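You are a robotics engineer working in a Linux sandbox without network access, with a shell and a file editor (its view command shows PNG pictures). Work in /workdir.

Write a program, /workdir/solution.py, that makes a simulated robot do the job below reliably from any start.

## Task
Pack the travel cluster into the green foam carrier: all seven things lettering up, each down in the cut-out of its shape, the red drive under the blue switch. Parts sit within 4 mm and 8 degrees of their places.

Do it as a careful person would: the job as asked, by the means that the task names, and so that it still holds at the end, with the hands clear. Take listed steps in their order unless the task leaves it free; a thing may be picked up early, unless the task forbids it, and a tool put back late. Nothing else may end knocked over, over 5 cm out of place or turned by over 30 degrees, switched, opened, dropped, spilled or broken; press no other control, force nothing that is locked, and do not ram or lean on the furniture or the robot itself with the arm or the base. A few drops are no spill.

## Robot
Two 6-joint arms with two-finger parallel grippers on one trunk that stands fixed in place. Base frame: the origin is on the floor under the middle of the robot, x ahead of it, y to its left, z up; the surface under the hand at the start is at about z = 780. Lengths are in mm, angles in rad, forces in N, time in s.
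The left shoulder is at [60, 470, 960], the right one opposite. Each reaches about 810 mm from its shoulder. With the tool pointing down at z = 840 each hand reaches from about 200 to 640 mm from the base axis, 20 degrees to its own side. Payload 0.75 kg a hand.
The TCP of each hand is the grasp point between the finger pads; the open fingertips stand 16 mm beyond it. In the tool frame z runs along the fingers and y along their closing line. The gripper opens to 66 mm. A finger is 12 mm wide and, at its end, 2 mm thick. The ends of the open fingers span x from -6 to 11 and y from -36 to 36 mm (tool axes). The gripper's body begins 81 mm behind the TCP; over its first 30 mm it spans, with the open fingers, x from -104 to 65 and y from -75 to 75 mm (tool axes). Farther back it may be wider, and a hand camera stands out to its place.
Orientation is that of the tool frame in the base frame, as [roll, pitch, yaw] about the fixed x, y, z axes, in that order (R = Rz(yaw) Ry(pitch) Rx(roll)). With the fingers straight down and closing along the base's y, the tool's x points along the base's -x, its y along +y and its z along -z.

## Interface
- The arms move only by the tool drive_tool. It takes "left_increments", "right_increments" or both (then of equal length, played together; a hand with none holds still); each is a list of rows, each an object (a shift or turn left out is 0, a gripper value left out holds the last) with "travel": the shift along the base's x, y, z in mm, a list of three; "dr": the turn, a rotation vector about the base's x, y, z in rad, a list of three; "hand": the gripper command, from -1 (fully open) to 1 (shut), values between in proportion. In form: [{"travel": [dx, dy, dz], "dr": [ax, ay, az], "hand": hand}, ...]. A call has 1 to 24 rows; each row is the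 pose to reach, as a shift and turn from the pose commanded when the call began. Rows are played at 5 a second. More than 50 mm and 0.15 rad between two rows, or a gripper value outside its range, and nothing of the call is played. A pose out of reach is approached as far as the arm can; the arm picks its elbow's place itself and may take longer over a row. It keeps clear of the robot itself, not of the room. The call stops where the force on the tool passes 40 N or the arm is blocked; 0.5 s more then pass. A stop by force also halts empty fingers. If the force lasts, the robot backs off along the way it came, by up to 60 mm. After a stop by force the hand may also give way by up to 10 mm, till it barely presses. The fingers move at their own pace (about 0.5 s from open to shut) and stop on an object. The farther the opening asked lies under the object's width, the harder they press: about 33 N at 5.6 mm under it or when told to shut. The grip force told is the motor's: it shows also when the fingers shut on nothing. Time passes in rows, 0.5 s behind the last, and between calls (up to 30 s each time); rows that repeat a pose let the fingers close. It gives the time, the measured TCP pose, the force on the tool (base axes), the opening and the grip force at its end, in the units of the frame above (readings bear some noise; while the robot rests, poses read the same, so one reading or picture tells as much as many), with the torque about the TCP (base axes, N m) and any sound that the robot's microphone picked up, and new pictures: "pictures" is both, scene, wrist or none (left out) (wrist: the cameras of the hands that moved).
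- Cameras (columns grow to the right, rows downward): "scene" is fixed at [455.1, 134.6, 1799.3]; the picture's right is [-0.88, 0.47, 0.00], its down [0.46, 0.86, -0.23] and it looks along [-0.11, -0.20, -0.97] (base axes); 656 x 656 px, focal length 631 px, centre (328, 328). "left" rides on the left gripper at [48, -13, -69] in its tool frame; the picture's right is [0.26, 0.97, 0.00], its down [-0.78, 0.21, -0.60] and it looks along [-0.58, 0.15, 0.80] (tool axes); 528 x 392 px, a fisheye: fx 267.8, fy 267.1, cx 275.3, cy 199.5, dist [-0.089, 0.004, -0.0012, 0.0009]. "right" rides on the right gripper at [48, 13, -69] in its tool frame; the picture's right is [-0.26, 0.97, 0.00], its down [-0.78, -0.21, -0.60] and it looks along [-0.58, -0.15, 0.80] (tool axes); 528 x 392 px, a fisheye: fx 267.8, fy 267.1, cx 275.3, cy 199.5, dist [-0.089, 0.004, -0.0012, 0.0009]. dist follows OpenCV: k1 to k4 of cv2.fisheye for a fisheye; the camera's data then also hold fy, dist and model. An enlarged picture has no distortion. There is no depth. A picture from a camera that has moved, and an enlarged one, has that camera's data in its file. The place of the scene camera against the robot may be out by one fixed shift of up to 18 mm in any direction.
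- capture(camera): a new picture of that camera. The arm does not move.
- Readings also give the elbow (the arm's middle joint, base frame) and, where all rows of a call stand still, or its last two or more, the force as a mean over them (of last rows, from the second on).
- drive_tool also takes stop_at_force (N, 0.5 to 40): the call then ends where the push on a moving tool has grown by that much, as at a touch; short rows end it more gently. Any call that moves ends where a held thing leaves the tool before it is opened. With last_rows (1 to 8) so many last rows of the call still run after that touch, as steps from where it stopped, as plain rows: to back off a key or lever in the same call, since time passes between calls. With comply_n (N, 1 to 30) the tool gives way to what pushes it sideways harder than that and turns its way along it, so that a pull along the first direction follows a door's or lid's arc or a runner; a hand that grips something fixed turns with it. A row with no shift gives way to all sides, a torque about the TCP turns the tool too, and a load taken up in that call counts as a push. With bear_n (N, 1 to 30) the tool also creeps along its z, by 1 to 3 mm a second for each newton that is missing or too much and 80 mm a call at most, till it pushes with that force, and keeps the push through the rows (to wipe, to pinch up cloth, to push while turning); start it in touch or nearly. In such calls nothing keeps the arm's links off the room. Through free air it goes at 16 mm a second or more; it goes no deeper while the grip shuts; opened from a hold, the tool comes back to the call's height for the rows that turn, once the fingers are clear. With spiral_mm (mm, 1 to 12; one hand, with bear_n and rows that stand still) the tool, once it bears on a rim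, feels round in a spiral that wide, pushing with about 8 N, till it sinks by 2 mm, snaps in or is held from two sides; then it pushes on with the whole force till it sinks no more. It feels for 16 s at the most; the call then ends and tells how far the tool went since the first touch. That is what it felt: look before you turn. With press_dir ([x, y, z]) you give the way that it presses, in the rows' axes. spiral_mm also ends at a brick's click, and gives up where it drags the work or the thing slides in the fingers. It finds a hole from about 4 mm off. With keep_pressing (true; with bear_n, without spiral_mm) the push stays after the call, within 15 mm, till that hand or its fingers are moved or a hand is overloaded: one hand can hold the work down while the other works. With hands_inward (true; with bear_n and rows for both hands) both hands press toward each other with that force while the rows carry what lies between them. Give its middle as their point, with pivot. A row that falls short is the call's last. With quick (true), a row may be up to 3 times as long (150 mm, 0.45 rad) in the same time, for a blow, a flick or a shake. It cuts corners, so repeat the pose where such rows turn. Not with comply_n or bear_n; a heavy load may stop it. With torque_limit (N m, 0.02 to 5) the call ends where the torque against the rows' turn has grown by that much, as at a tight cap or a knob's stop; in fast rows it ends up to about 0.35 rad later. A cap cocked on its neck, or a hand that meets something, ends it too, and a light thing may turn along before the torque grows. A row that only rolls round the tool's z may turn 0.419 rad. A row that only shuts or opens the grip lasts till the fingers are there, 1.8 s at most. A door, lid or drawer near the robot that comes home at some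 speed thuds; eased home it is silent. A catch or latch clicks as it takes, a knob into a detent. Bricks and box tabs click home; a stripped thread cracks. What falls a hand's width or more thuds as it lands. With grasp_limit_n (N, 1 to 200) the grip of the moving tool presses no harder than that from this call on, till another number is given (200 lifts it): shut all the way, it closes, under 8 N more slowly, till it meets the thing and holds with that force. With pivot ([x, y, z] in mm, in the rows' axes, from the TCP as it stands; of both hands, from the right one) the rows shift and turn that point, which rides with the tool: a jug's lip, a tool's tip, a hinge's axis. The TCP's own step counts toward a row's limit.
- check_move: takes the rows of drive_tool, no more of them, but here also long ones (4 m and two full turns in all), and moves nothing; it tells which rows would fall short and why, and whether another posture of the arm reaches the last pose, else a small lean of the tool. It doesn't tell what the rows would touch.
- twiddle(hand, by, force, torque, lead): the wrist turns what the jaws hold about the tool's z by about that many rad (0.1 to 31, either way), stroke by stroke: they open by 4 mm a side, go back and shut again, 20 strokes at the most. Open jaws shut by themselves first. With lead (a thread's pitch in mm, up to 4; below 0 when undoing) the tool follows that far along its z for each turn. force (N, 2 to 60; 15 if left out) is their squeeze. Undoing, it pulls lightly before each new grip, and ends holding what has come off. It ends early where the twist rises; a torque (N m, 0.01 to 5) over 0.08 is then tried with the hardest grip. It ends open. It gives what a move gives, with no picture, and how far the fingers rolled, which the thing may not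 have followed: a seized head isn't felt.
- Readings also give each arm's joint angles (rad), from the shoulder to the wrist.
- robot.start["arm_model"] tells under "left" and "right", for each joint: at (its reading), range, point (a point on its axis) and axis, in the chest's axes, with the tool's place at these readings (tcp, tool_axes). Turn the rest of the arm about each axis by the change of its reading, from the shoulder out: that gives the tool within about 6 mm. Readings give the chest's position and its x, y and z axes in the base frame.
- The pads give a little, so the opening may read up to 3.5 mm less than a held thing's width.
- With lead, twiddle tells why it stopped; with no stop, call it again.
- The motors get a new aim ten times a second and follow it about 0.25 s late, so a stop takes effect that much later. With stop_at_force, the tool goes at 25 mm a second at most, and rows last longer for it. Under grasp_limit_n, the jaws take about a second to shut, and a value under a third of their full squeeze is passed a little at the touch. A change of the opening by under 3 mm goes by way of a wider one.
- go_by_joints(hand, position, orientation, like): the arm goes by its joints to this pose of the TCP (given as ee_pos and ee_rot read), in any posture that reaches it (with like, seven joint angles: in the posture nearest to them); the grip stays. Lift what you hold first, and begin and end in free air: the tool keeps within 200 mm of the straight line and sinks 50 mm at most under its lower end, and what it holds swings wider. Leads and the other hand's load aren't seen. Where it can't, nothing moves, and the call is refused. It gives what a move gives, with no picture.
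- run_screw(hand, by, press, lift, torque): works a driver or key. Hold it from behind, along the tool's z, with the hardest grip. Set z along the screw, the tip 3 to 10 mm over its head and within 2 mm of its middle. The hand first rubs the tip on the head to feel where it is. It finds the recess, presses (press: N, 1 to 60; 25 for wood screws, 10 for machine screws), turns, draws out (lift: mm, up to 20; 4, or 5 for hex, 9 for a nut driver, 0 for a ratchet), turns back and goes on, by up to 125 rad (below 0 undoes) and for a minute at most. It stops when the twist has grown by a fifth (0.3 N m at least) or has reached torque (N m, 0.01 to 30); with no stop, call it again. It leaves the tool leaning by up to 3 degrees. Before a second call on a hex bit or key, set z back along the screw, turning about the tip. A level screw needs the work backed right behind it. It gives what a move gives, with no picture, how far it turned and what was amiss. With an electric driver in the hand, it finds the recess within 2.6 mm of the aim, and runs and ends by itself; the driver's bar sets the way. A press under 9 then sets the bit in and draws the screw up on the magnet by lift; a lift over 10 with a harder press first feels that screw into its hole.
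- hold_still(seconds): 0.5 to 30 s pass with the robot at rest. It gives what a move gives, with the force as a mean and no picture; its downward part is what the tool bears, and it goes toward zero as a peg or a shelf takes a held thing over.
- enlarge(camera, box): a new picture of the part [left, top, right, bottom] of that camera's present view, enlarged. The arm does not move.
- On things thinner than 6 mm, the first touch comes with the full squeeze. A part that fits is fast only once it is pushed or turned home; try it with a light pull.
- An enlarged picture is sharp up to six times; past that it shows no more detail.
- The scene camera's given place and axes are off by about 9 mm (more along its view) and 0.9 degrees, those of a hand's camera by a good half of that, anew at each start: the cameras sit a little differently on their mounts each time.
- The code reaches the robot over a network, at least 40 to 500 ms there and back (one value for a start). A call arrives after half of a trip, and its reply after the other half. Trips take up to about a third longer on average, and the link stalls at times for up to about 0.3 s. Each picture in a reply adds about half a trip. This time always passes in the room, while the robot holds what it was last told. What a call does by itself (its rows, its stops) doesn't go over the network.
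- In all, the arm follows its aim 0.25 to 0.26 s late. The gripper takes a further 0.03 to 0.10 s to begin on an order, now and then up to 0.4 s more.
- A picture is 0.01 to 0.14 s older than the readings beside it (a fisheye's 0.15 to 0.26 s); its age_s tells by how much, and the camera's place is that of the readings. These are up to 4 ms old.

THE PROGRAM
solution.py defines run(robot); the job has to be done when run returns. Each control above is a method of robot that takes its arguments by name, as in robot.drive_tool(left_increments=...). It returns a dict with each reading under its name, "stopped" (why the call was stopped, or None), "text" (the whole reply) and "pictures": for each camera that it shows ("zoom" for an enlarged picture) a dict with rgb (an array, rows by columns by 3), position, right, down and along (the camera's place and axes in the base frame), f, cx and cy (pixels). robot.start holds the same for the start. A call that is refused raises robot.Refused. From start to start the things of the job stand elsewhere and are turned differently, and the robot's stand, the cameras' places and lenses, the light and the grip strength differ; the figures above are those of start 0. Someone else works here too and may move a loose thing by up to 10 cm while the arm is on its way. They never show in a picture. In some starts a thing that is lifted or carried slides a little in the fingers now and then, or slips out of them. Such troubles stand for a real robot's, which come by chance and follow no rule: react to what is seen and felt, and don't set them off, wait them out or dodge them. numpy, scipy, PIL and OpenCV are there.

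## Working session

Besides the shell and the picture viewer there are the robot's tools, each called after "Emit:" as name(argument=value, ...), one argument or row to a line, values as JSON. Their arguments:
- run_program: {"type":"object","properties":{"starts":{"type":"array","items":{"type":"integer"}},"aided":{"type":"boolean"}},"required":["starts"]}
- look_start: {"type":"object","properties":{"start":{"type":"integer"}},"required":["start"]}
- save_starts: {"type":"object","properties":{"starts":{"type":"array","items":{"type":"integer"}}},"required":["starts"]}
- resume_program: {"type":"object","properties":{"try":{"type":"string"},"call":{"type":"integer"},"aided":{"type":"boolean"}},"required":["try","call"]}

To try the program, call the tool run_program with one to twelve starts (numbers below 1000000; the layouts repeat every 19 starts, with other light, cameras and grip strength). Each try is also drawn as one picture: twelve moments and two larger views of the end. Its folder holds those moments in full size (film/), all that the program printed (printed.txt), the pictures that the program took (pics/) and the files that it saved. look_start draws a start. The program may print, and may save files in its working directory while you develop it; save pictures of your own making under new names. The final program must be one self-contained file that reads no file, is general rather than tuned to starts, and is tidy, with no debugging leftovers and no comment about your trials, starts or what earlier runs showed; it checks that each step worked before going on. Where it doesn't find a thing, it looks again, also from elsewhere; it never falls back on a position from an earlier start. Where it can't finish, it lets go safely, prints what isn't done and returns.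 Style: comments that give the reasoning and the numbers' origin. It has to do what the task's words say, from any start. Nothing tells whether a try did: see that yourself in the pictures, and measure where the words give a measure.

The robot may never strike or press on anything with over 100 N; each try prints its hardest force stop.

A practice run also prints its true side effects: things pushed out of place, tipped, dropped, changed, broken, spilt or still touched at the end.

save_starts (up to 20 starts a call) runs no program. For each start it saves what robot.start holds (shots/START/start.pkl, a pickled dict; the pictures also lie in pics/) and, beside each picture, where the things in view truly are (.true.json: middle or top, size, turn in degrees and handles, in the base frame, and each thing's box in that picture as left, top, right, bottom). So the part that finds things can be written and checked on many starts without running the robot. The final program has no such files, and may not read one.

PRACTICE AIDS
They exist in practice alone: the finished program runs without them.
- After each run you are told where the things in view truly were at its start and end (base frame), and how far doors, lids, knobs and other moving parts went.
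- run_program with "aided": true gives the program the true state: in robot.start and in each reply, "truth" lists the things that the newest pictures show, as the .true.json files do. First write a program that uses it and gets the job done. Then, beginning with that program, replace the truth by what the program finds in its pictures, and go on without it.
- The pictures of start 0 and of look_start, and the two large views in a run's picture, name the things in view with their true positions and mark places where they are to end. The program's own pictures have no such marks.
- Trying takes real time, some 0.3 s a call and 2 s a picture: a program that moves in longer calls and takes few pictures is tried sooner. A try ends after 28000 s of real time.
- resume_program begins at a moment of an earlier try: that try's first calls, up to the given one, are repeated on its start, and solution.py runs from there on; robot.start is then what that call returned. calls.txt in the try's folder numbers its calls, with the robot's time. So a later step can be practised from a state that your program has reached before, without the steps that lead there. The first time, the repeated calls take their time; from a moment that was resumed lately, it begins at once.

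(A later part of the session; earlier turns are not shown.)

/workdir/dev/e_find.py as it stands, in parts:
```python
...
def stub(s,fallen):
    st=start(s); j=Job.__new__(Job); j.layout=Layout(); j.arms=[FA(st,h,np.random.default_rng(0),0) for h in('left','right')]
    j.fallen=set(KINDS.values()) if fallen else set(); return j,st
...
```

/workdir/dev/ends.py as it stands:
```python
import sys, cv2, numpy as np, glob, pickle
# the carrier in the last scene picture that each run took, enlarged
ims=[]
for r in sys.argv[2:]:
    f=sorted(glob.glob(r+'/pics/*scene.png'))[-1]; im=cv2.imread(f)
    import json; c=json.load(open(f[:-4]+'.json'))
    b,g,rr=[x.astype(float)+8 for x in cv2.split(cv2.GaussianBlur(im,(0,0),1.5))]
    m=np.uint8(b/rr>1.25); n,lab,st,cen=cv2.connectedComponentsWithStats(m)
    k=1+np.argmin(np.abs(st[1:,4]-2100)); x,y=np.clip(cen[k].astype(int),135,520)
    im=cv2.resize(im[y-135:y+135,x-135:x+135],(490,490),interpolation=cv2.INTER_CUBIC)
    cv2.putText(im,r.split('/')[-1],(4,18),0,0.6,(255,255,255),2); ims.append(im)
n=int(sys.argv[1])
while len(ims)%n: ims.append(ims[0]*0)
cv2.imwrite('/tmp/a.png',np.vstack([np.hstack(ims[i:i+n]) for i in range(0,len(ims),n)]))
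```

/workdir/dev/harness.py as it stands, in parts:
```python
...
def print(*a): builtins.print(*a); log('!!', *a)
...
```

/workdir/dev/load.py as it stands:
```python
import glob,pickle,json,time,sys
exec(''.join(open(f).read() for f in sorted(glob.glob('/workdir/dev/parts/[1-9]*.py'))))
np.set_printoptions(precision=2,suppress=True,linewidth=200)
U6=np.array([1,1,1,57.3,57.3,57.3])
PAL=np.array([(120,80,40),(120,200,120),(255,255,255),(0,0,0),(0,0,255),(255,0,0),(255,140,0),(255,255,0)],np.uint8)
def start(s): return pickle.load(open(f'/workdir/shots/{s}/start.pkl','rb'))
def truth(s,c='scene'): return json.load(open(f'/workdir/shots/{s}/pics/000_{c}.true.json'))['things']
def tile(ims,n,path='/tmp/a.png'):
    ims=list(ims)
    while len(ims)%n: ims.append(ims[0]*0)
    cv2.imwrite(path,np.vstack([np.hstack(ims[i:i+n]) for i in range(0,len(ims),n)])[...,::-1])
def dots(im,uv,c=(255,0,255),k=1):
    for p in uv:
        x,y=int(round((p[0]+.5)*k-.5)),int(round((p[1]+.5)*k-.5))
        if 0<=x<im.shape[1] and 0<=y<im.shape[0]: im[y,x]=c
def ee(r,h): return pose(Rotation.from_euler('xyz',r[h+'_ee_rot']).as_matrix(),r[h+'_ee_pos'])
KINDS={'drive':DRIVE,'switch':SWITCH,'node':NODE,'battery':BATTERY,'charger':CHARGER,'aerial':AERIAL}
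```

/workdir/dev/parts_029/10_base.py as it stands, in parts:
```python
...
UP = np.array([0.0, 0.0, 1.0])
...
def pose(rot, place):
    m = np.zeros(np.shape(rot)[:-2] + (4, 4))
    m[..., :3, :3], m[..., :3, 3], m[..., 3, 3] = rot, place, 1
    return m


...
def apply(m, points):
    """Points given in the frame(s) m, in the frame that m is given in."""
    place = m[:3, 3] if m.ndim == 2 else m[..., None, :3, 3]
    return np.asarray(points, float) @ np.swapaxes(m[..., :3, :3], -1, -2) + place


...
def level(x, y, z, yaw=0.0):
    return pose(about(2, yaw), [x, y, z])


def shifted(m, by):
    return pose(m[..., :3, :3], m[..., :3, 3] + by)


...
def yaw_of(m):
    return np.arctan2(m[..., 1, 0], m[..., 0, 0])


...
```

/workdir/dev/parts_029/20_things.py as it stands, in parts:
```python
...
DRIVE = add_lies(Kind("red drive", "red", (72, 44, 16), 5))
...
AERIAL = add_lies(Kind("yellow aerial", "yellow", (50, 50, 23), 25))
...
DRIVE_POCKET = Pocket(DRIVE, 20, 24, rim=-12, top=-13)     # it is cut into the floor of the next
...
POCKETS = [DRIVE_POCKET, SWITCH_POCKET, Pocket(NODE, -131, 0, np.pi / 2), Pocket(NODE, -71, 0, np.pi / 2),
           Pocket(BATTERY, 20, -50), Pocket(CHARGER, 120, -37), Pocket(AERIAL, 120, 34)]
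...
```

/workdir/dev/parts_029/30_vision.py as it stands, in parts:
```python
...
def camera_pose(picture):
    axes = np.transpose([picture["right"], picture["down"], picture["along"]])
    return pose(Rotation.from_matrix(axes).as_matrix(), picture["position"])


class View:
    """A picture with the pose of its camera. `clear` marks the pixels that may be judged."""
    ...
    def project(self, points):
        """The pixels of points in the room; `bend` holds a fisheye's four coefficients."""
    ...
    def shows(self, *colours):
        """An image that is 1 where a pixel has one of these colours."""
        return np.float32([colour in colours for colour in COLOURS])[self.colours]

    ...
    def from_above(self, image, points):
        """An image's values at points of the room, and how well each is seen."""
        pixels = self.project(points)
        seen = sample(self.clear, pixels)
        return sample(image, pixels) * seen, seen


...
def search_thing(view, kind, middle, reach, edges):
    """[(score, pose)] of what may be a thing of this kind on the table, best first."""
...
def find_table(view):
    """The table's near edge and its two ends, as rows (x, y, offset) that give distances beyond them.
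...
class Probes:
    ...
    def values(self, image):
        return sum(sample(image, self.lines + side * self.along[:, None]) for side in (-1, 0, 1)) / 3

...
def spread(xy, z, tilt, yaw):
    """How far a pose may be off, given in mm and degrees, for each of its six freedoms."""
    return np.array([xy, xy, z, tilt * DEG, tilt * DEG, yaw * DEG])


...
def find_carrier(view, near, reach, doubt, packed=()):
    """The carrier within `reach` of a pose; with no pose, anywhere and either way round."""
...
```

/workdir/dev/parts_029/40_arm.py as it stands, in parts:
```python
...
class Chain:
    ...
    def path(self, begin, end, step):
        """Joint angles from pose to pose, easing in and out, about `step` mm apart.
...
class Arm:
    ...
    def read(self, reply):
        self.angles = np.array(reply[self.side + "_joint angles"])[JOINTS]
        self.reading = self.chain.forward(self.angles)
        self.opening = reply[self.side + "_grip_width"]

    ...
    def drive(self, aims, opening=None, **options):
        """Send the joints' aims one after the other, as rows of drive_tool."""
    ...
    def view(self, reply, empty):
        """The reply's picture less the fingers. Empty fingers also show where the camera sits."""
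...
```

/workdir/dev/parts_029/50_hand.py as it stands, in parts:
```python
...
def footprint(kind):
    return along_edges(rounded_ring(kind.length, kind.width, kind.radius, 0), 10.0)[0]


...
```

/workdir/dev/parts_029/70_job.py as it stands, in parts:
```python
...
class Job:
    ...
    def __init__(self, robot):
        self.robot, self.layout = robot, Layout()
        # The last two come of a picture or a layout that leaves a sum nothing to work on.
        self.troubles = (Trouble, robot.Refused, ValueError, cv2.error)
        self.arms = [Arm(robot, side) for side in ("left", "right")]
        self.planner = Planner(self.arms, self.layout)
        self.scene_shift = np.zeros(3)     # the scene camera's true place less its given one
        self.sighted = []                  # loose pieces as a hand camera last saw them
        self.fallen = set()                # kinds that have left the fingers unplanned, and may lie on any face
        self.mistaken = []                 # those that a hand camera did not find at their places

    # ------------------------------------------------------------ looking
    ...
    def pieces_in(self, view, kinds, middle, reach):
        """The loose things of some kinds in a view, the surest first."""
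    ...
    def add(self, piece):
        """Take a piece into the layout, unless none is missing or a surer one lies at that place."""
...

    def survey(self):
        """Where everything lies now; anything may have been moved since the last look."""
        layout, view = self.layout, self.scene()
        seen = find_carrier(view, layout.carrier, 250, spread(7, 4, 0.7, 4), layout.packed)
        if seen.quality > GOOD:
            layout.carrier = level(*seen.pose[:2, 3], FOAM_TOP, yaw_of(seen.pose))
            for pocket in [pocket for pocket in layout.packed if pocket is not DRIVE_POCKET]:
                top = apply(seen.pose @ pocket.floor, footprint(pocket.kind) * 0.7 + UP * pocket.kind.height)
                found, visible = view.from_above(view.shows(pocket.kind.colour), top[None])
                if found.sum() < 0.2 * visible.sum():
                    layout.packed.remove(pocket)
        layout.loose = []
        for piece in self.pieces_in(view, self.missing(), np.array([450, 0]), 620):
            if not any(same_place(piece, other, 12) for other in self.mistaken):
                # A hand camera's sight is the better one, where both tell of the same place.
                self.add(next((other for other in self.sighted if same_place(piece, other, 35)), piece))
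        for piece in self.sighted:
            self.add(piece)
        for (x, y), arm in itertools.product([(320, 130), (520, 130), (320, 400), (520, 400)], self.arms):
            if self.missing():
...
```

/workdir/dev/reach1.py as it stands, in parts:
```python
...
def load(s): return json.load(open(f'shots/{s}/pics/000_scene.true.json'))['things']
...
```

View /workdir/runs/030_start116/film.png

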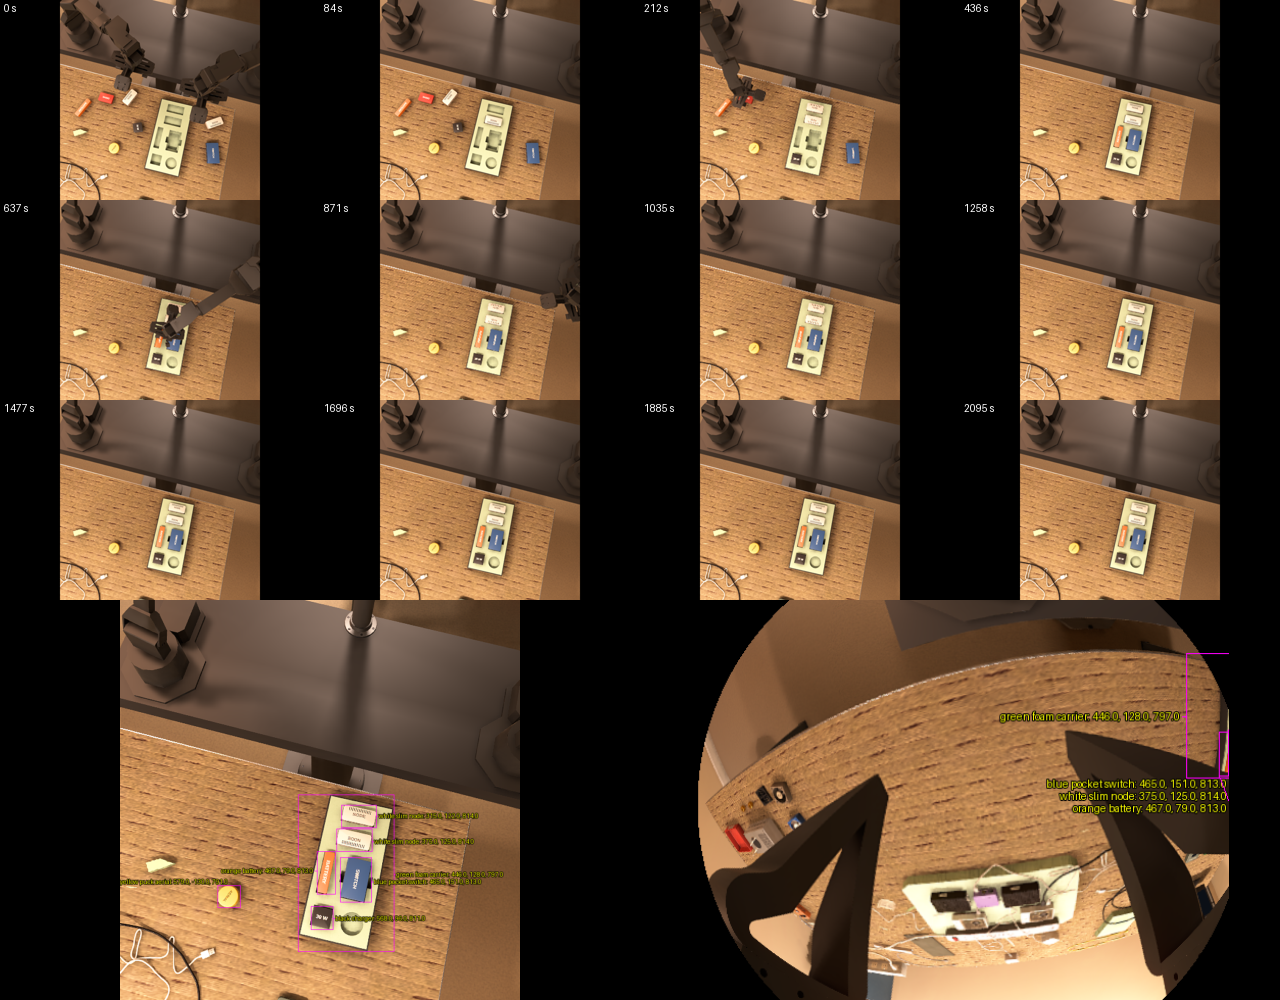

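```bash
cd /workdir/runs/030_start116; ls pics | grep -c png; ls pics | grep scene | grep png | head -40 | tr '\n' ' '; head -c 1500 calls.txt; cat /workdir/dev/e_find.py; cat /workdir/dev/e_col.py
```

```text
481
000_scene.png 004_scene.png 014_scene.png 015_scene.png 056_scene.png 092_scene.png 1010_scene.png 1044_scene.png 1050_scene.png 1084_scene.png 1119_scene.png 1148_scene.png 1179_scene.png 1209_scene.png 131_scene.png 148_scene.png 179_scene.png 213_scene.png 231_scene.png 267_scene.png 273_scene.png 312_scene.png 342_scene.png 376_scene.png 406_scene.png 442_scene.png 475_scene.png 505_scene.png 535_scene.png 565_scene.png 596_scene.png 627_scene.png 658_scene.png 692_scene.png 722_scene.png 757_scene.png 787_scene.png 821_scene.png 854_scene.png 884_scene.png 1 4.3 s drive_tool
2 8.4 s drive_tool
3 8.5 s capture
4 13.3 s drive_tool
5 14.1 s drive_tool
6 18.6 s drive_tool
7 23.4 s drive_tool
8 24.2 s drive_tool
9 29.2 s drive_tool
10 29.2 s capture
11 29.9 s capture
12 39.7 s drive_tool
13 41.3 s drive_tool
14 42.1 s drive_tool
15 43.9 s drive_tool
16 44.6 s drive_tool
17 46.2 s drive_tool
18 47.9 s drive_tool
19 49.1 s drive_tool
20 49.9 s drive_tool
21 53.5 s drive_tool
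22 54.3 s drive_tool
23 55.7 s drive_tool
24 56.5 s drive_tool
25 57.4 s drive_tool
26 59.0 s drive_tool
27 59.8 s drive_tool
28 61.1 s drive_tool
29 61.9 s drive_tool
30 64.0 s drive_tool
31 64.8 s drive_tool
32 66.1 s drive_tool
33 66.8 s drive_tool
34 68.0 s drive_tool
35 68.8 s drive_tool
36 69.9 s drive_tool
37 70.7 s drive_tool
38 74.6 s drive_tool
39 75.4 s drive_tool
40 76.7 s drive_tool
41 78.3 s drive_tool
42 79.1 s drive_tool
43 84.3 s drive_tool
44 84.4 s capture
45 93.1 s drive_tool
46 93.9 s drive_tool
47 95.5 s drive_tool
48 96.3 s drive_tool
49 98.0 s drive_tool
50 99.2 s drive_tool
51 100.4 s drive_tool
52 101.2 s drive_tool
53 106.0 s drive_tool
54 106.8 s drive_tool
55 108.1 s drive_tool
56 108.9 s drive_tool
57 109.8 s drive_tool
58 111.4 s drive_tool
59 112.2 s drive_tool
60 113.5 s drive_tool
61 114.2 s drive_tool
62 116.3 s drive_tool
63 117.1 s drive_tool
64 118.2 s drive_tool
65 119.0 s drive_tool
66 122.7 s drive_tool
67 123.5 s drive_tool
68 124.8 s drive_tool
69 126.4 s drive_tool
70 127.2 s drive_tool
71 132.7 s drive_tool
72 133.5 s dexec(open('/workdir/dev/e_plan.py').read().split('def sim')[0])
exec(open('/workdir/dev/e_col.py').read().split("if __name__")[0].split('\n',1)[1])
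import os
from multiprocessing import Pool
cv2.setNumThreads(1)
def stub(s,fallen):
    st=start(s); j=Job.__new__(Job); j.layout=Layout(); j.arms=[FA(st,h,np.random.default_rng(0),0) for h in('left','right')]
    j.fallen=set(KINDS.values()) if fallen else set(); return j,st
def one(a):
    s,fallen=a; j,st=stub(s,fallen); p=st['pictures']['scene']; v=View(p,camera_pose(p)); T=truth(s); t=time.time()
    c=find_carrier(v,None,350,spread(7,15,0.7,4)).pose; off=c[:3,3]-[*T[0]['centre'][:2],814]
    v=View(p,shifted(camera_pose(p),-off)); j.layout.carrier=level(*T[0]['centre'][:2],814,yaw_of(c)); j.layout.edges=find_table(v); t=time.time()
    F=j.pieces_in(v,list(KINDS.values()),np.array([450,0]),620); out=''
    for f in F:
        tr=[x for x in T if f.kind.name.split()[1] in x['name'] and norm(f.pose[:2,3]-x['centre'][:2])<22]
        ok=bool(tr) and f.kind is f.kind.flat; added=j.add(f)
        if not ok: out+=f" {'FALSE' if added else 'extra'} {f.kind.name}{f.kind.size if f.kind is not f.kind.flat else ''}{f.pose[:2,3].round()}"
    for k,n in j.missing().items():
        if len([x for x in T if k.name.split()[1] in x['name']])>(2 if k is NODE else 1)-n: out+=' MISSED '+k.name
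    return s,out,time.time()-t
if __name__=='__main__':
    S=sorted(int(d) for d in os.listdir('/workdir/shots'))
    for fallen in (0,):
        R=Pool(2).map(one,[(s,fallen) for s in S]); print('fallen',fallen,'time',np.mean([r[2] for r in R]))
        for r in R:
            if r[1]: print(r[0],r[1])
    j,st=stub(117,1); j.layout.carrier=level(414,-45,814,-np.pi/2); j.layout.edges=EDGES[3]
    p=st['pictures']['right']; wood=View(p,camera_pose(p)).wood
    for n in (37,39,38,154,155,157,158):
        v,f=dbgview(f'/workdir/runs/027_start117/dbg/{n:03d}.pkl')
        if v.bend is not None:
            v.tone+=v.wood-wood; v.colours=COLOUR_TABLE[tuple(np.moveaxis(tone_bins(v.tone),-1,0))]
            r=best_fit(fit_thing(v,BATTERY.on_end,a,f[0][2]) for a in nudged(f[0][1],8,0)[:3]); print('   first fit',r.quality)
        print(n,[(k.size,a[:3,3].round(),round(yaw_of(a)/DEG)) for k,a in j.pieces_in(v,[BATTERY],np.array([386,-448]),140)])
exec(open('/workdir/dev/load.py').read())
def dbgview(f):
    d,fits=pickle.load(open(f,'rb'))
    pic={'rgb':d['rgb'],'dist':d['bend'],'f':d['focal'][0],'fy':d['focal'][1],'cx':d['centre'][0],'cy':d['centre'][1]}
    v=View(pic,d['pose'],d['wood'])
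    if d['bend'] is not None and fits: v.clear=np.unpackbits(fits[0][4])[:v.clear.size].reshape(v.clear.shape).astype(np.float32)
    return v,fits
if __name__=='__main__':
    ims=[]
    for f in sys.argv[1:]:
        v,_=dbgview(f); print(f,v.wood,v.wood_tone()+v.wood)
        a,b=v.rgb,PAL[v.colours]
        if v.bend is None: a,b=a[200:592,:528],b[200:592,:528]
        ims+=[a,b]
    tile(ims,4)
```

```bash
cd /workdir/dev; cat load.py; sed -n 1,40p e_plan.py; cat /workdir/runs/030_start116/pics/015_scene.json; ls /workdir/runs/030_start116/pics | grep png | sort -n | head -60 | tr '\n' ' '
```

```text
import glob,pickle,json,time,sys
exec(''.join(open(f).read() for f in sorted(glob.glob('/workdir/dev/parts/[1-9]*.py'))))
np.set_printoptions(precision=2,suppress=True,linewidth=200)
U6=np.array([1,1,1,57.3,57.3,57.3])
PAL=np.array([(120,80,40),(120,200,120),(255,255,255),(0,0,0),(0,0,255),(255,0,0),(255,140,0),(255,255,0)],np.uint8)
def start(s): return pickle.load(open(f'/workdir/shots/{s}/start.pkl','rb'))
def truth(s,c='scene'): return json.load(open(f'/workdir/shots/{s}/pics/000_{c}.true.json'))['things']
def tile(ims,n,path='/tmp/a.png'):
    ims=list(ims)
    while len(ims)%n: ims.append(ims[0]*0)
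    cv2.imwrite(path,np.vstack([np.hstack(ims[i:i+n]) for i in range(0,len(ims),n)])[...,::-1])
def dots(im,uv,c=(255,0,255),k=1):
    for p in uv:
        x,y=int(round((p[0]+.5)*k-.5)),int(round((p[1]+.5)*k-.5))
        if 0<=x<im.shape[1] and 0<=y<im.shape[0]: im[y,x]=c
def ee(r,h): return pose(Rotation.from_euler('xyz',r[h+'_ee_rot']).as_matrix(),r[h+'_ee_pos'])
KINDS={'drive':DRIVE,'switch':SWITCH,'node':NODE,'battery':BATTERY,'charger':CHARGER,'aerial':AERIAL}
exec(open('/workdir/dev/load.py').read())
NEAR={4:293,11:293,12:340,14:293,17:293}
EDGES={}
for k in range(19):
    p=start(k)['pictures']['scene']; E=find_table(View(p,camera_pose(p))); EDGES[k]=np.array([[0,1,E[0,2]+E[0,0]*520],[0,-1,-560],[-1,0,NEAR.get(k,243)]])
class FA(Arm):
    def __init__(s,r,side,rng,err):
        s.side=side; s.chain=Chain(r['arm_model'][side],pose(np.transpose(r["chest axes"]), r["chest position"]))
        s.turn_error=rng.normal(size=3)*err*DEG; s.height_error=0
def sim(s,seed=0,err=0,jit=0,verbose=True):
    rng=np.random.default_rng(seed); r=start(s); T=truth(s%19); L=Layout(); cl=[]
    for t in T:
        if 'yaw' not in t: continue
        at=level(*t['centre'][:2],TABLE,t['yaw']*DEG)
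        if 'carrier' in t['name']: L.carrier=raised(at,34)
        else:
            k=[v for k,v in KINDS.items() if k in t['name']]
            if k: L.loose.append(Piece(k[0],at))
            else: cl.append(apply(at,along_edges(rounded_ring(*t['size'][:2],1,0),8)[0]))
    L.clutter=np.vstack(cl+[np.c_[np.full(60,472+EDGES[s%19][2,2]),np.linspace(-900,-500,60)-EDGES[s%19][0,2],np.full(60,TABLE)]]); L.edges=EDGES[s%19]; L.note_start(); home=L.carrier
    if jit:
        i=rng.integers(7); p=L.loose[i]
        for _ in range(100):
            a=rng.uniform(0,6.28); q=shifted(p.pose@level(0,0,0,rng.normal()*.4),rng.uniform(30,100)*np.array([np.cos(a),np.sin(a),0]))
            o=apply(q,footprint(p.kind))
            if L.overhang(o)<20 and min(gap_to(o,*x) for x in L.pieces(but=p))>12 and L.clutter_gap(o)>12: L.loose[i]=Piece(p.kind,q); break
    P=Planner([FA(r,h,rng,err) for h in('left','right')],L); out=[]; t0=time.time(); nd=nr=0
    for n in range(25):
        if len(L.packed)==7: break
        st=P.next_step(); P.drags_in_row=P.drags_in_row+1 if st is not None and st.piece is None else 0
        if st is None: out.append('STUCK '+str([(p.kind.name,p.pose[:2,3].round(),round(yaw_of(p.pose)/DEG),P.pick_costs(p).min().round(),P.pick_costs(p,L.neighbours(p)).min().round()) for p in L.loose])+str(L.carrier[:2,3].round())); break
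        if isinstance(st,Drag) and st.piece:
            L.loose=[p for p in L.loose if p is not st.piece]+[Piece(st.piece.kind,st.goal)]
            out.append(f"PULL{st.grip.arm.side[0]}{difference(st.goal,st.piece.pose)[:2].round()}{(Rotation.from_matrix((st.grip.tool@np.diag([-1,1,-1,1]))[:3,:3]).as_euler('ZXY',degrees=True)).round()}")
        elif isinstance(st,Drag):
            d=difference(st.goal,L.carrier)*U6; out.append(f"DRAG{st.grip.arm.side[0]}({d[0]:.0f},{d[1]:.0f},{d[5]:.0f};{tilt_of(st.grip.tool@np.diag([1,-1,-1,1]))/DEG:.0f})"); nd+=1
            L.carrier=shifted(st.goal@level(0,0,0,rng.normal()*2*DEG*(err>0)),np.r_[rng.normal(size=2)*5*(err>0),0])
        else:
            L.loose=[p for p in L.loose if p is not st.piece]; sn=[LEANS[st.grip.name[2]]/DEG,0]
            o=f"{st.piece.kind.name.split()[1][:2]}:{st.grip.arm.side[0]}{sn[0]:.0f}"+(f"/{sn[1]:.0f}" if sn[1] else '')
{"position": [542.7, 68.9, 1788.0], "right": [-0.2545, 0.9671, 0.0], "down": [0.9349, 0.2461, -0.2559], "along": [-0.2475, -0.0651, -0.9667], "f": 660.2, "cx": 328.0, "cy": 328.0, "age_s": 0.114}000_left.png 000_right.png 000_scene.png 004_scene.png 006_left.png 011_right.png 014_scene.png 015_scene.png 019_left.png 021_left.png 026_left.png 029_left.png 031_left.png 035_left.png 037_left.png 040_left.png 042_left.png 044_left.png 047_left.png 049_left.png 053_left.png 056_scene.png 059_right.png 061_right.png 066_right.png 069_right.png 071_right.png 074_right.png 077_right.png 079_right.png 082_right.png 084_right.png 088_right.png 092_scene.png 096_left.png 098_left.png 103_left.png 108_left.png 110_left.png 115_left.png 117_left.png 119_left.png 122_left.png 124_left.png 127_left.png 131_scene.png 133_right.png 135_right.png 140_right.png 142_right.png 148_scene.png 150_left.png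 152_left.png 157_left.png 159_left.png 161_left.png 165_left.png 167_left.png 169_left.png 171_left.png 
```

Emit:
save_starts(
  starts=[116],
)

```text
shots/116: start.pkl, pics/000_scene.true.json, pics/000_right.true.json, pics/000_left.true.json
```

```bash
cd /workdir/dev; cat > e_116.py <<'E'
exec(open('/workdir/dev/e_find.py').read().split("def one")[0])
from PIL import Image
R='/workdir/runs/030_start116/pics/'
def pic(n):
    d=json.load(open(R+n+'.json')); d['rgb']=np.array(Image.open(R+n+'.png').convert('RGB')); return d
j,st=stub(116,0); T=truth(116)
p=pic('015_scene'); v=View(p,camera_pose(p)); c=find_carrier(v,None,350,spread(7,15,0.7,4)).pose; off=c[:3,3]-[*T[0]['centre'][:2],814]; print(off)
j.layout.carrier=level(*T[0]['centre'][:2],814,yaw_of(c)); ims=[]
for n in ['015_scene','056_scene','092_scene','131_scene','231_scene','273_scene','312_scene','342_scene','376_scene']:
    p=pic(n); v=View(p,shifted(camera_pose(p),-off))
    if n[:3]=='015': j.layout.edges=find_table(v); print(j.layout.edges)
    F=j.pieces_in(v,list(KINDS.values()),np.array([450,0]),620)
    print(n,v.wood,[(f.kind.name,f.pose[:2,3].round()) for f in F])
    print('   ',[(round(float(s),2),a[:2,3].round()) for s,a in search_thing(v,AERIAL,np.array([450,0]),620,j.layout.edges)])
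    u=v.project(np.array([579,-130,803.])).astype(int); print('   tone',np.median(v.tone[u[1]-10:u[1]+10,u[0]-10:u[0]+10].reshape(-1,3),0),np.median(v.rgb[u[1]-10:u[1]+10,u[0]-10:u[0]+10].reshape(-1,3),0))
    if n[:3] in('015','376'): ims+=[cv2.resize(x[280:620,30:600],None,fx=1.5,fy=1.5,interpolation=0) for x in (v.rgb,PAL[v.colours])]
tile(ims,2)
E
python3 e_116.py
```

```text
[ -3.9  -17.04   8.68]
[[   0.      1.   -398.  ]
 [   0.05   -1.   -506.21]
 [  -1.      0.02  237.92]]
015_scene [ 0.32 -0.45  5.11] [('white node', array([338., 307.])), ('black charger', array([456., -50.])), ('white node', array([ 319., -133.])), ('blue switch', array([482., 326.])), ('red drive', array([ 352., -251.])), ('orange battery', array([ 430., -344.])), ('yellow aerial', array([ 579., -132.])), ('orange battery', array([611.,  86.]))]
    [(0.7, array([ 578., -132.]))]
   tone [-0.32 -0.16  0.45] [255. 254. 136.]
056_scene [ 0.32 -0.45  5.11] [('white node', array([385., 109.])), ('white node', array([ 319., -133.])), ('blue switch', array([482., 326.])), ('red drive', array([ 352., -251.])), ('black charger', array([456., -50.])), ('orange battery', array([ 430., -344.])), ('yellow aerial', array([ 579., -132.])), ('orange battery', array([610.,  85.]))]
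    [(0.76, array([ 578., -132.]))]
   tone [-0.32 -0.15  0.45] [255. 254. 138.]
092_scene [ 0.32 -0.46  5.1 ] [('white node', array([383., 106.])), ('blue switch', array([482., 326.])), ('white node', array([323., 101.])), ('black charger', array([456., -50.])), ('red drive', array([ 352., -251.])), ('orange battery', array([ 430., -344.])), ('yellow aerial', array([ 579., -132.])), ('orange battery', array([609.,  85.]))]
    [(0.74, array([ 578., -132.]))]
   tone [-0.32 -0.17  0.45] [255. 254. 135.]
131_scene [ 0.32 -0.46  5.1 ] [('white node', array([382., 106.])), ('black charger', array([575.,  77.])), ('blue switch', array([482., 326.])), ('red drive', array([ 352., -251.])), ('white node', array([323., 102.])), ('orange battery', array([ 430., -344.])), ('yellow aerial', array([ 579., -132.])), ('orange battery', array([607., 141.])), ('white node', array([599., 150.]))]
    [(0.75, array([ 578., -132.]))]
   tone [-0.32 -0.16  0.45] [255.  253.5 136. ]
231_scene [ 0.32 -0.46  5.11] [('white node', array([382., 106.])), ('black charger', array([575.,  77.])), ('white node', array([324., 102.])), ('blue switch', array([474., 133.])), ('orange battery', array([308., -86.])), ('yellow aerial', array([ 579., -132.])), ('orange battery', array([607., 141.])), ('white node', array([600., 151.]))]
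    [(0.7, array([ 578., -132.]))]
   tone [-0.32 -0.15  0.45] [255. 254. 137.]
273_scene [ 0.32 -0.46  5.1 ] [('white node', array([382., 106.])), ('black charger', array([575.,  75.])), ('blue switch', array([474., 132.])), ('white node', array([322., 102.])), ('yellow aerial', array([ 579., -132.])), ('white node', array([600., 151.])), ('orange battery', array([475.,  60.])), ('orange battery', array([606., 141.])), ('orange battery', array([388., 117.]))]
    [(0.73, array([ 578., -132.]))]
   tone [-0.32 -0.15  0.45] [255. 253. 136.]
312_scene [ 0.32 -0.46  5.1 ] [('white node', array([383., 107.])), ('blue switch', array([473., 133.])), ('black charger', array([574.,  77.])), ('white node', array([321., 103.])), ('yellow aerial', array([ 579., -132.])), ('orange battery', array([474.,  60.])), ('white node', array([599., 152.])), ('orange battery', array([606., 142.]))]
    [(0.73, array([ 578., -132.]))]
   tone [-0.32 -0.15  0.45] [255. 254. 136.]
342_scene [ 0.32 -0.46  5.1 ] [('white node', array([383., 107.])), ('blue switch', array([473., 134.])), ('black charger', array([574.,  78.])), ('white node', array([321., 103.])), ('yellow aerial', array([ 579., -132.])), ('orange battery', array([475.,  60.])), ('orange battery', array([606., 144.])), ('white node', array([599., 151.]))]
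    [(0.72, array([ 578., -132.]))]
   tone [-0.32 -0.16  0.45] [255. 254. 135.]
376_scene [ 0.32 -0.46  5.1 ] [('white node', array([383., 108.])), ('blue switch', array([473., 134.])), ('black charger', array([574.,  78.])), ('white node', array([321., 105.])), ('yellow aerial', array([ 579., -132.])), ('orange battery', array([474.,  62.])), ('orange battery', array([606., 143.])), ('white node', array([598., 151.]))]
    [(0.71, array([ 578., -132.]))]
   tone [-0.32 -0.16  0.45] [255. 254. 136.]
```

View /tmp/a.png

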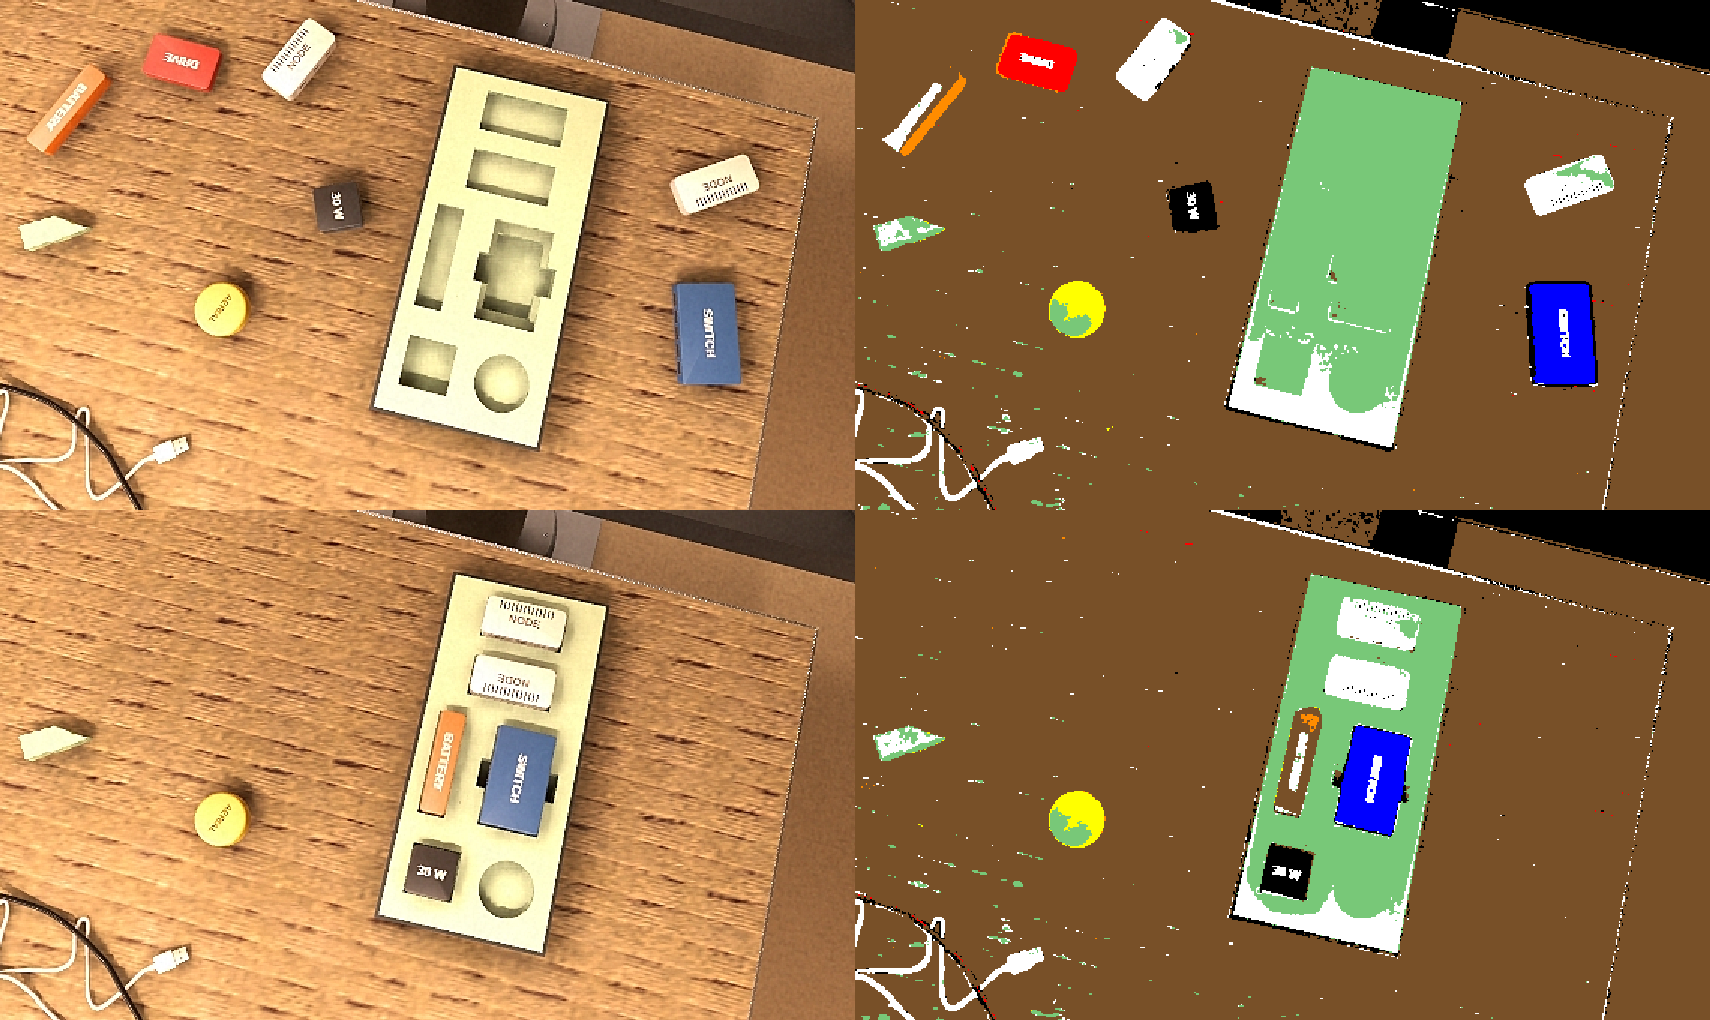

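```bash
cd /workdir/dev; cat > e_gone.py <<'E'
exec(open('/workdir/dev/load.py').read())
from PIL import Image
import os,re
from multiprocessing import Pool
cv2.setNumThreads(1)
def pic(f):
    d=json.load(open(f[:-4]+'.json')); d['rgb']=np.array(Image.open(f).convert('RGB')); return d
def shares(v,c):
    out=[]
    for pk in POCKETS[1:]:
        top=apply(c@pk.floor,footprint(pk.kind)*0.7+UP*pk.kind.height)
        r=[]
        for cols in ([pk.kind.colour],['foam'],['white']):
            f,s=v.from_above(v.shows(*cols),top[None]); r.append(f.sum()/max(s.sum(),1e-6))
        out.append(r)
    return np.array(out)
def one(d):
    try:
        if 'All seven' not in open(d+'/printed.txt').read() and '116' not in d: return None
        fs=sorted(glob.glob(d+'/pics/*_scene.png'),key=lambda f:int(os.path.basename(f).split('_')[0]))
        p=pic(fs[2]); v=View(p,camera_pose(p)); c=find_carrier(v,None,350,spread(7,15,0.7,4))
        e=shares(v,c.pose)
        p=pic(fs[-1]); v=View(p,camera_pose(p)); c2=find_carrier(v,c.pose,250,spread(7,4,0.7,4),POCKETS)
        return d,e,shares(v,c2.pose),c.quality,c2.quality
    except Exception as x: print(d,x); return None
if __name__=='__main__':
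    D=sorted(glob.glob('/workdir/runs/0[12]*_start*')+glob.glob('/workdir/runs/030_start*'))
    R=[r for r in Pool(2).map(one,D) if r]; pickle.dump(R,open('/tmp/gone.pkl','wb')); print(len(R))
    E=np.array([r[1] for r in R]); F=np.array([r[2] for r in R])
    for i,pk in enumerate(POCKETS[1:]):
        print(pk.kind.name)
        print('  empty own max',np.sort(E[:,i,0])[-4:],'foam min',np.sort(E[:,i,1])[:6])
        print('  full own min',np.sort(F[:,i,0])[:6],'foam max',np.sort(F[:,i,1])[-4:])
    print('q',np.sort([r[3] for r in R])[:5],np.sort([r[4] for r in R])[:5])
E
time python3 e_gone.py
```

```text
70
blue switch
  empty own max [0. 0. 0. 0.] foam min [0.97 0.98 1.   1.   1.   1.  ]
  full own min [0. 1. 1. 1. 1. 1.] foam max [0.   0.   0.   0.44]
white node
  empty own max [0. 0. 0. 0.] foam min [0.91 1.   1.   1.   1.   1.  ]
  full own min [0.05 0.78 0.9  0.92 0.92 0.93] foam max [0.06 0.07 0.17 0.5 ]
white node
  empty own max [0. 0. 0. 0.] foam min [0.93 0.95 0.97 1.   1.   1.  ]
  full own min [0.01 0.86 0.89 0.91 0.92 0.92] foam max [0.05 0.11 0.14 0.73]
orange battery
  empty own max [0. 0. 0. 0.] foam min [0.99 1.   1.   1.   1.   1.  ]
  full own min [0.   0.04 0.59 0.84 0.96 0.96] foam max [0.   0.   0.   0.64]
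black charger
  empty own max [0. 0. 0. 0.] foam min [0.94 0.99 1.   1.   1.   1.  ]
  full own min [0.   0.49 0.74 0.76 0.77 0.79] foam max [0.   0.   0.   0.59]
yellow aerial
  empty own max [0. 0. 0. 0.] foam min [1. 1. 1. 1. 1. 1.]
  full own min [0. 0. 1. 1. 1. 1.] foam max [0.   0.   0.56 1.  ]
q [0.99 0.99 1.   1.   1.  ] [0.39 0.95 0.96 0.96 0.96]
real	0m18.530s
user	0m35.272s
sys	0m1.033s
```

```bash
cd /workdir/dev; python3 - <<'E'
f='parts/70_job.py'; s=open(f).read()
a='''            for pocket in [pocket for pocket in layout.packed if pocket is not DRIVE_POCKET]:
                top = apply(seen.pose @ pocket.floor, footprint(pocket.kind) * 0.7 + UP * pocket.kind.height)
                found, visible = view.from_above(view.shows(pocket.kind.colour), top[None])
                if found.sum() < 0.2 * visible.sum():
                    layout.packed.remove(pocket)
'''
b='''            self.note_emptied(view, seen.pose)
'''
assert a in s; s=s.replace(a,b)
a='''    def survey(self):
'''
b='''    def note_emptied(self, view, carrier):
        """Take things off the packed ones whose cut-outs show their floor again: foam, or the drive.

        That makes over 0.9 of an empty cut-out and under 0.2 of a full one. Strong glare could give
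        a top the foam's colour, so a thing that has been packed anew is not doubted a second time."""
        for pocket in set(self.layout.packed) - self.doubted - {DRIVE_POCKET}:
            top = apply(carrier @ pocket.floor, footprint(pocket.kind) * 0.7 + UP * pocket.kind.height)
            floor, visible = view.from_above(view.shows("foam", DRIVE.colour), top[None])
            if floor.sum() > 0.7 * visible.sum():
                self.layout.packed.remove(pocket)
                self.doubted.add(pocket)

    def survey(self):
'''
assert s.count(a)==1; s=s.replace(a,b)
a='''        self.mistaken = []                 # those that a hand camera did not find at their places
'''
assert a in s
s=s.replace(a,'''        self.mistaken = []                 # pieces that a hand camera did not find at their places
        self.doubted = set()               # cut-outs that have been seen empty after they were packed
''')
open(f,'w').write(s)
E
sed -i "s/\['foam'\],\['white'\]/['foam','red'],['white']/" e_gone.py; python3 e_gone.py; awk 'length>120' parts/*.py; ./mk.sh harness.py; cd ../runs; python3 ../dev/ends.py 5 030_start*
```

```text
70
blue switch
  empty own max [0. 0. 0. 0.] foam min [0.97 0.98 1.   1.   1.   1.  ]
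  full own min [0. 1. 1. 1. 1. 1.] foam max [0.   0.   0.   0.44]
white node
  empty own max [0. 0. 0. 0.] foam min [0.91 1.   1.   1.   1.   1.  ]
  full own min [0.05 0.78 0.9  0.92 0.92 0.93] foam max [0.06 0.07 0.17 0.5 ]
white node
  empty own max [0. 0. 0. 0.] foam min [0.93 0.95 0.97 1.   1.   1.  ]
  full own min [0.01 0.86 0.89 0.91 0.92 0.92] foam max [0.05 0.11 0.14 0.73]
orange battery
  empty own max [0. 0. 0. 0.] foam min [0.99 1.   1.   1.   1.   1.  ]
  full own min [0.   0.04 0.59 0.84 0.96 0.96] foam max [0.   0.   0.   0.64]
black charger
  empty own max [0. 0. 0. 0.] foam min [0.94 0.99 1.   1.   1.   1.  ]
  full own min [0.   0.49 0.74 0.76 0.77 0.79] foam max [0.   0.   0.   0.59]
yellow aerial
  empty own max [0. 0. 0. 0.] foam min [1. 1. 1. 1. 1. 1.]
  full own min [0. 0. 1. 1. 1. 1.] foam max [0.   0.   0.56 1.  ]
q [0.99 0.99 1.   1.   1.  ] [0.39 0.95 0.96 0.96 0.96]
2026 ../solution.py
```

View /tmp/a.png

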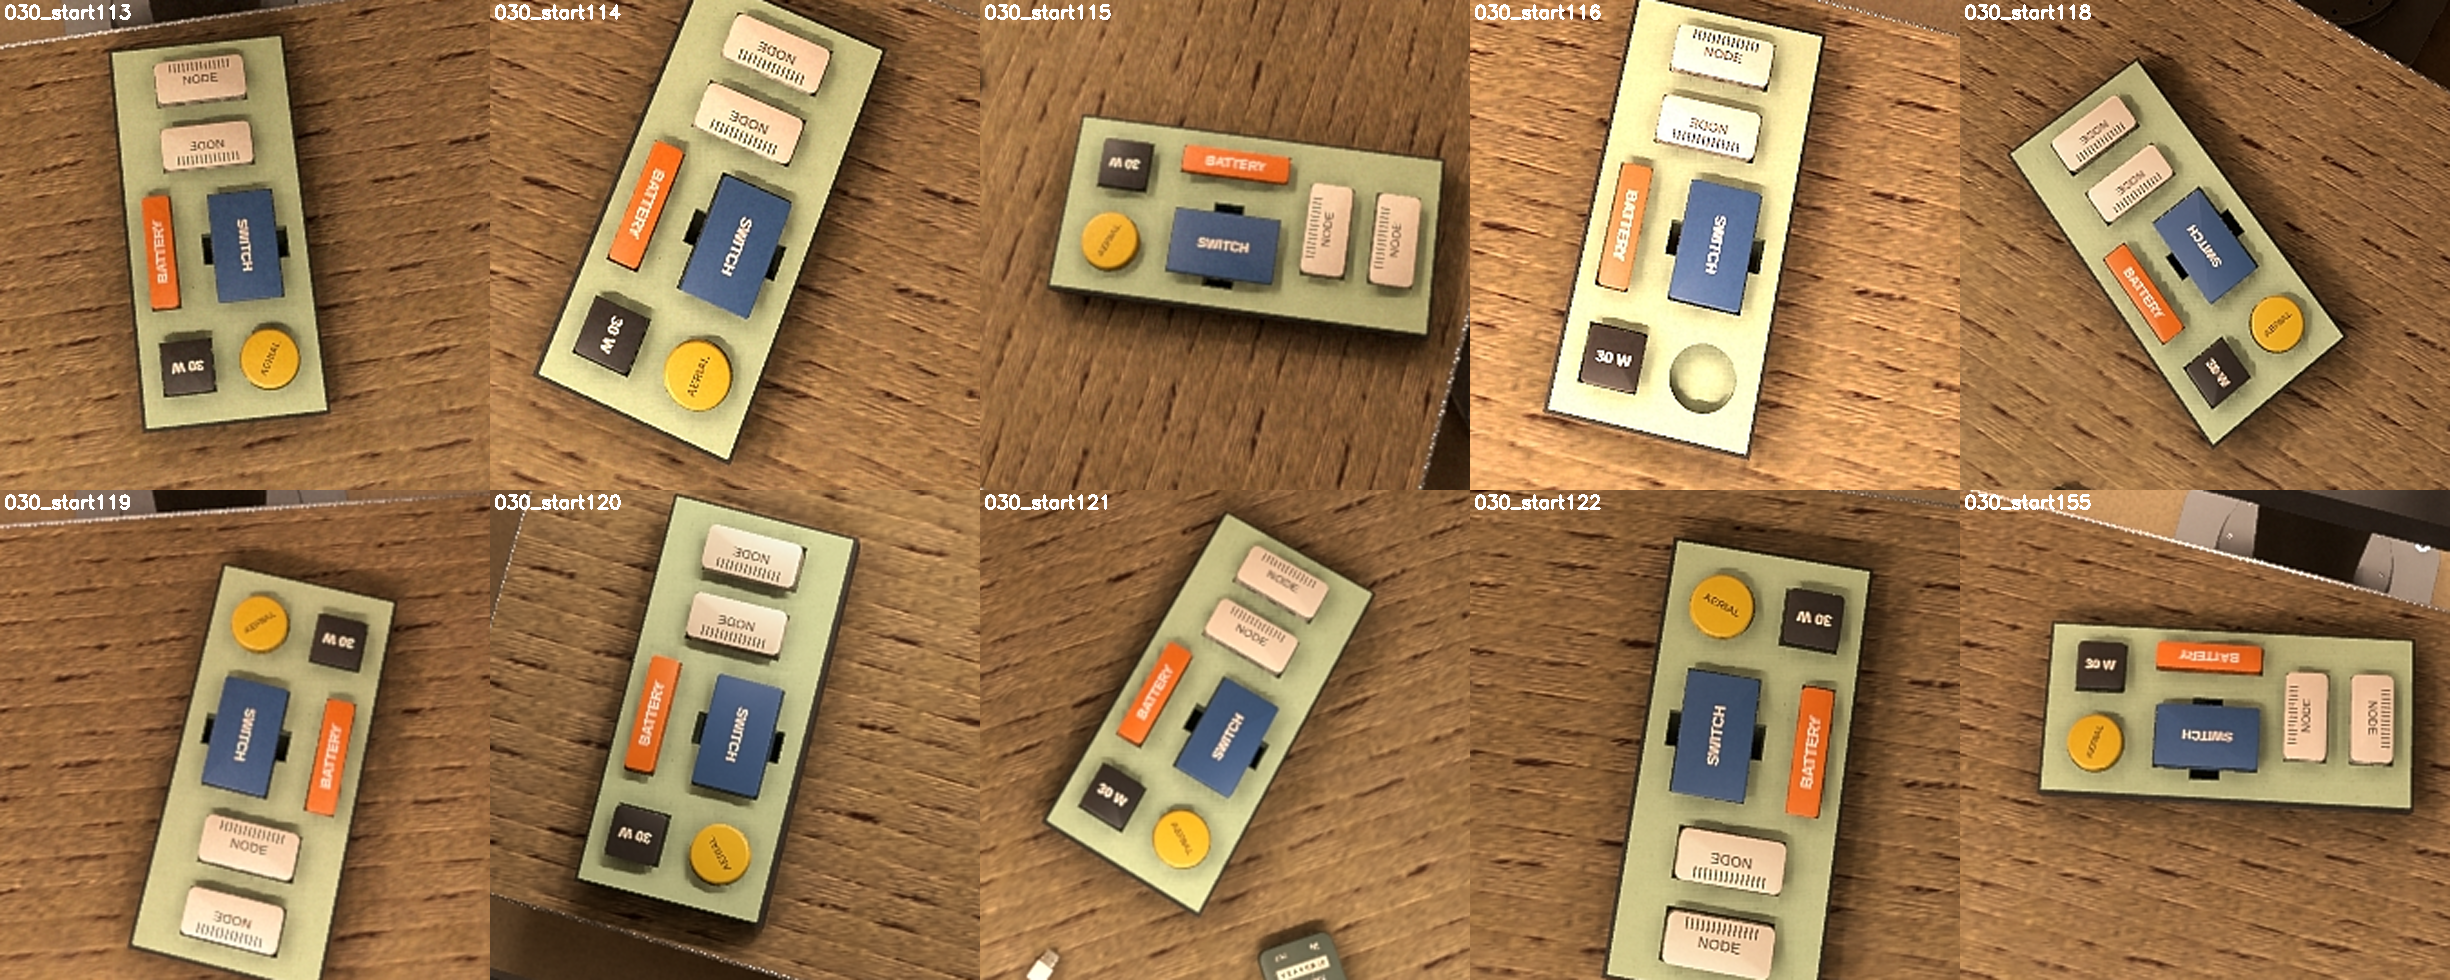

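Emit:
save_starts(
  starts=[200,201,202,203,204,205,206,207,208,209,210,211,212,213,214,215,216,217,218,219],
)

```text
shots/200: start.pkl, pics/000_scene.true.json, pics/000_right.true.json, pics/000_left.true.json
shots/201: start.pkl, pics/000_scene.true.json, pics/000_right.true.json, pics/000_left.true.json
shots/202: start.pkl, pics/000_scene.true.json, pics/000_right.true.json, pics/000_left.true.json
shots/203: start.pkl, pics/000_scene.true.json, pics/000_right.true.json, pics/000_left.true.json
shots/204: start.pkl, pics/000_scene.true.json, pics/000_right.true.json, pics/000_left.true.json
shots/205: start.pkl, pics/000_scene.true.json, pics/000_right.true.json, pics/000_left.true.json
shots/206: start.pkl, pics/000_scene.true.json, pics/000_right.true.json, pics/000_left.true.json
shots/207: start.pkl, pics/000_scene.true.json, pics/000_right.true.json, pics/000_left.true.json
shots/208: start.pkl, pics/000_scene.true.json, pics/000_right.true.json, pics/000_left.true.json
shots/209: start.pkl, pics/000_scene.true.json, pics/000_right.true.json, pics/000_left.true.json
shots/210: start.pkl, pics/000_scene.true.json, pics/000_right.true.json, pics/000_left.true.json
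shots/211: start.pkl, pics/000_scene.true.json, pics/000_right.true.json, pics/000_left.true.json
shots/212: start.pkl, pics/000_scene.true.json, pics/000_right.true.json, pics/000_left.true.json
shots/213: start.pkl, pics/000_scene.true.json, pics/000_right.true.json, pics/000_left.true.json
shots/214: start.pkl, pics/000_scene.true.json, pics/000_right.true.json, pics/000_left.true.json
shots/215: start.pkl, pics/000_scene.true.json, pics/000_right.true.json, pics/000_left.true.json
shots/216: start.pkl, pics/000_scene.true.json, pics/000_right.true.json, pics/000_left.true.json
shots/217: start.pkl, pics/000_scene.true.json, pics/000_right.true.json, pics/000_left.true.json
shots/218: start.pkl, pics/000_scene.true.json, pics/000_right.true.json, pics/000_left.true.json
shots/219: start.pkl, pics/000_scene.true.json, pics/000_right.true.json, pics/000_left.true.json
```

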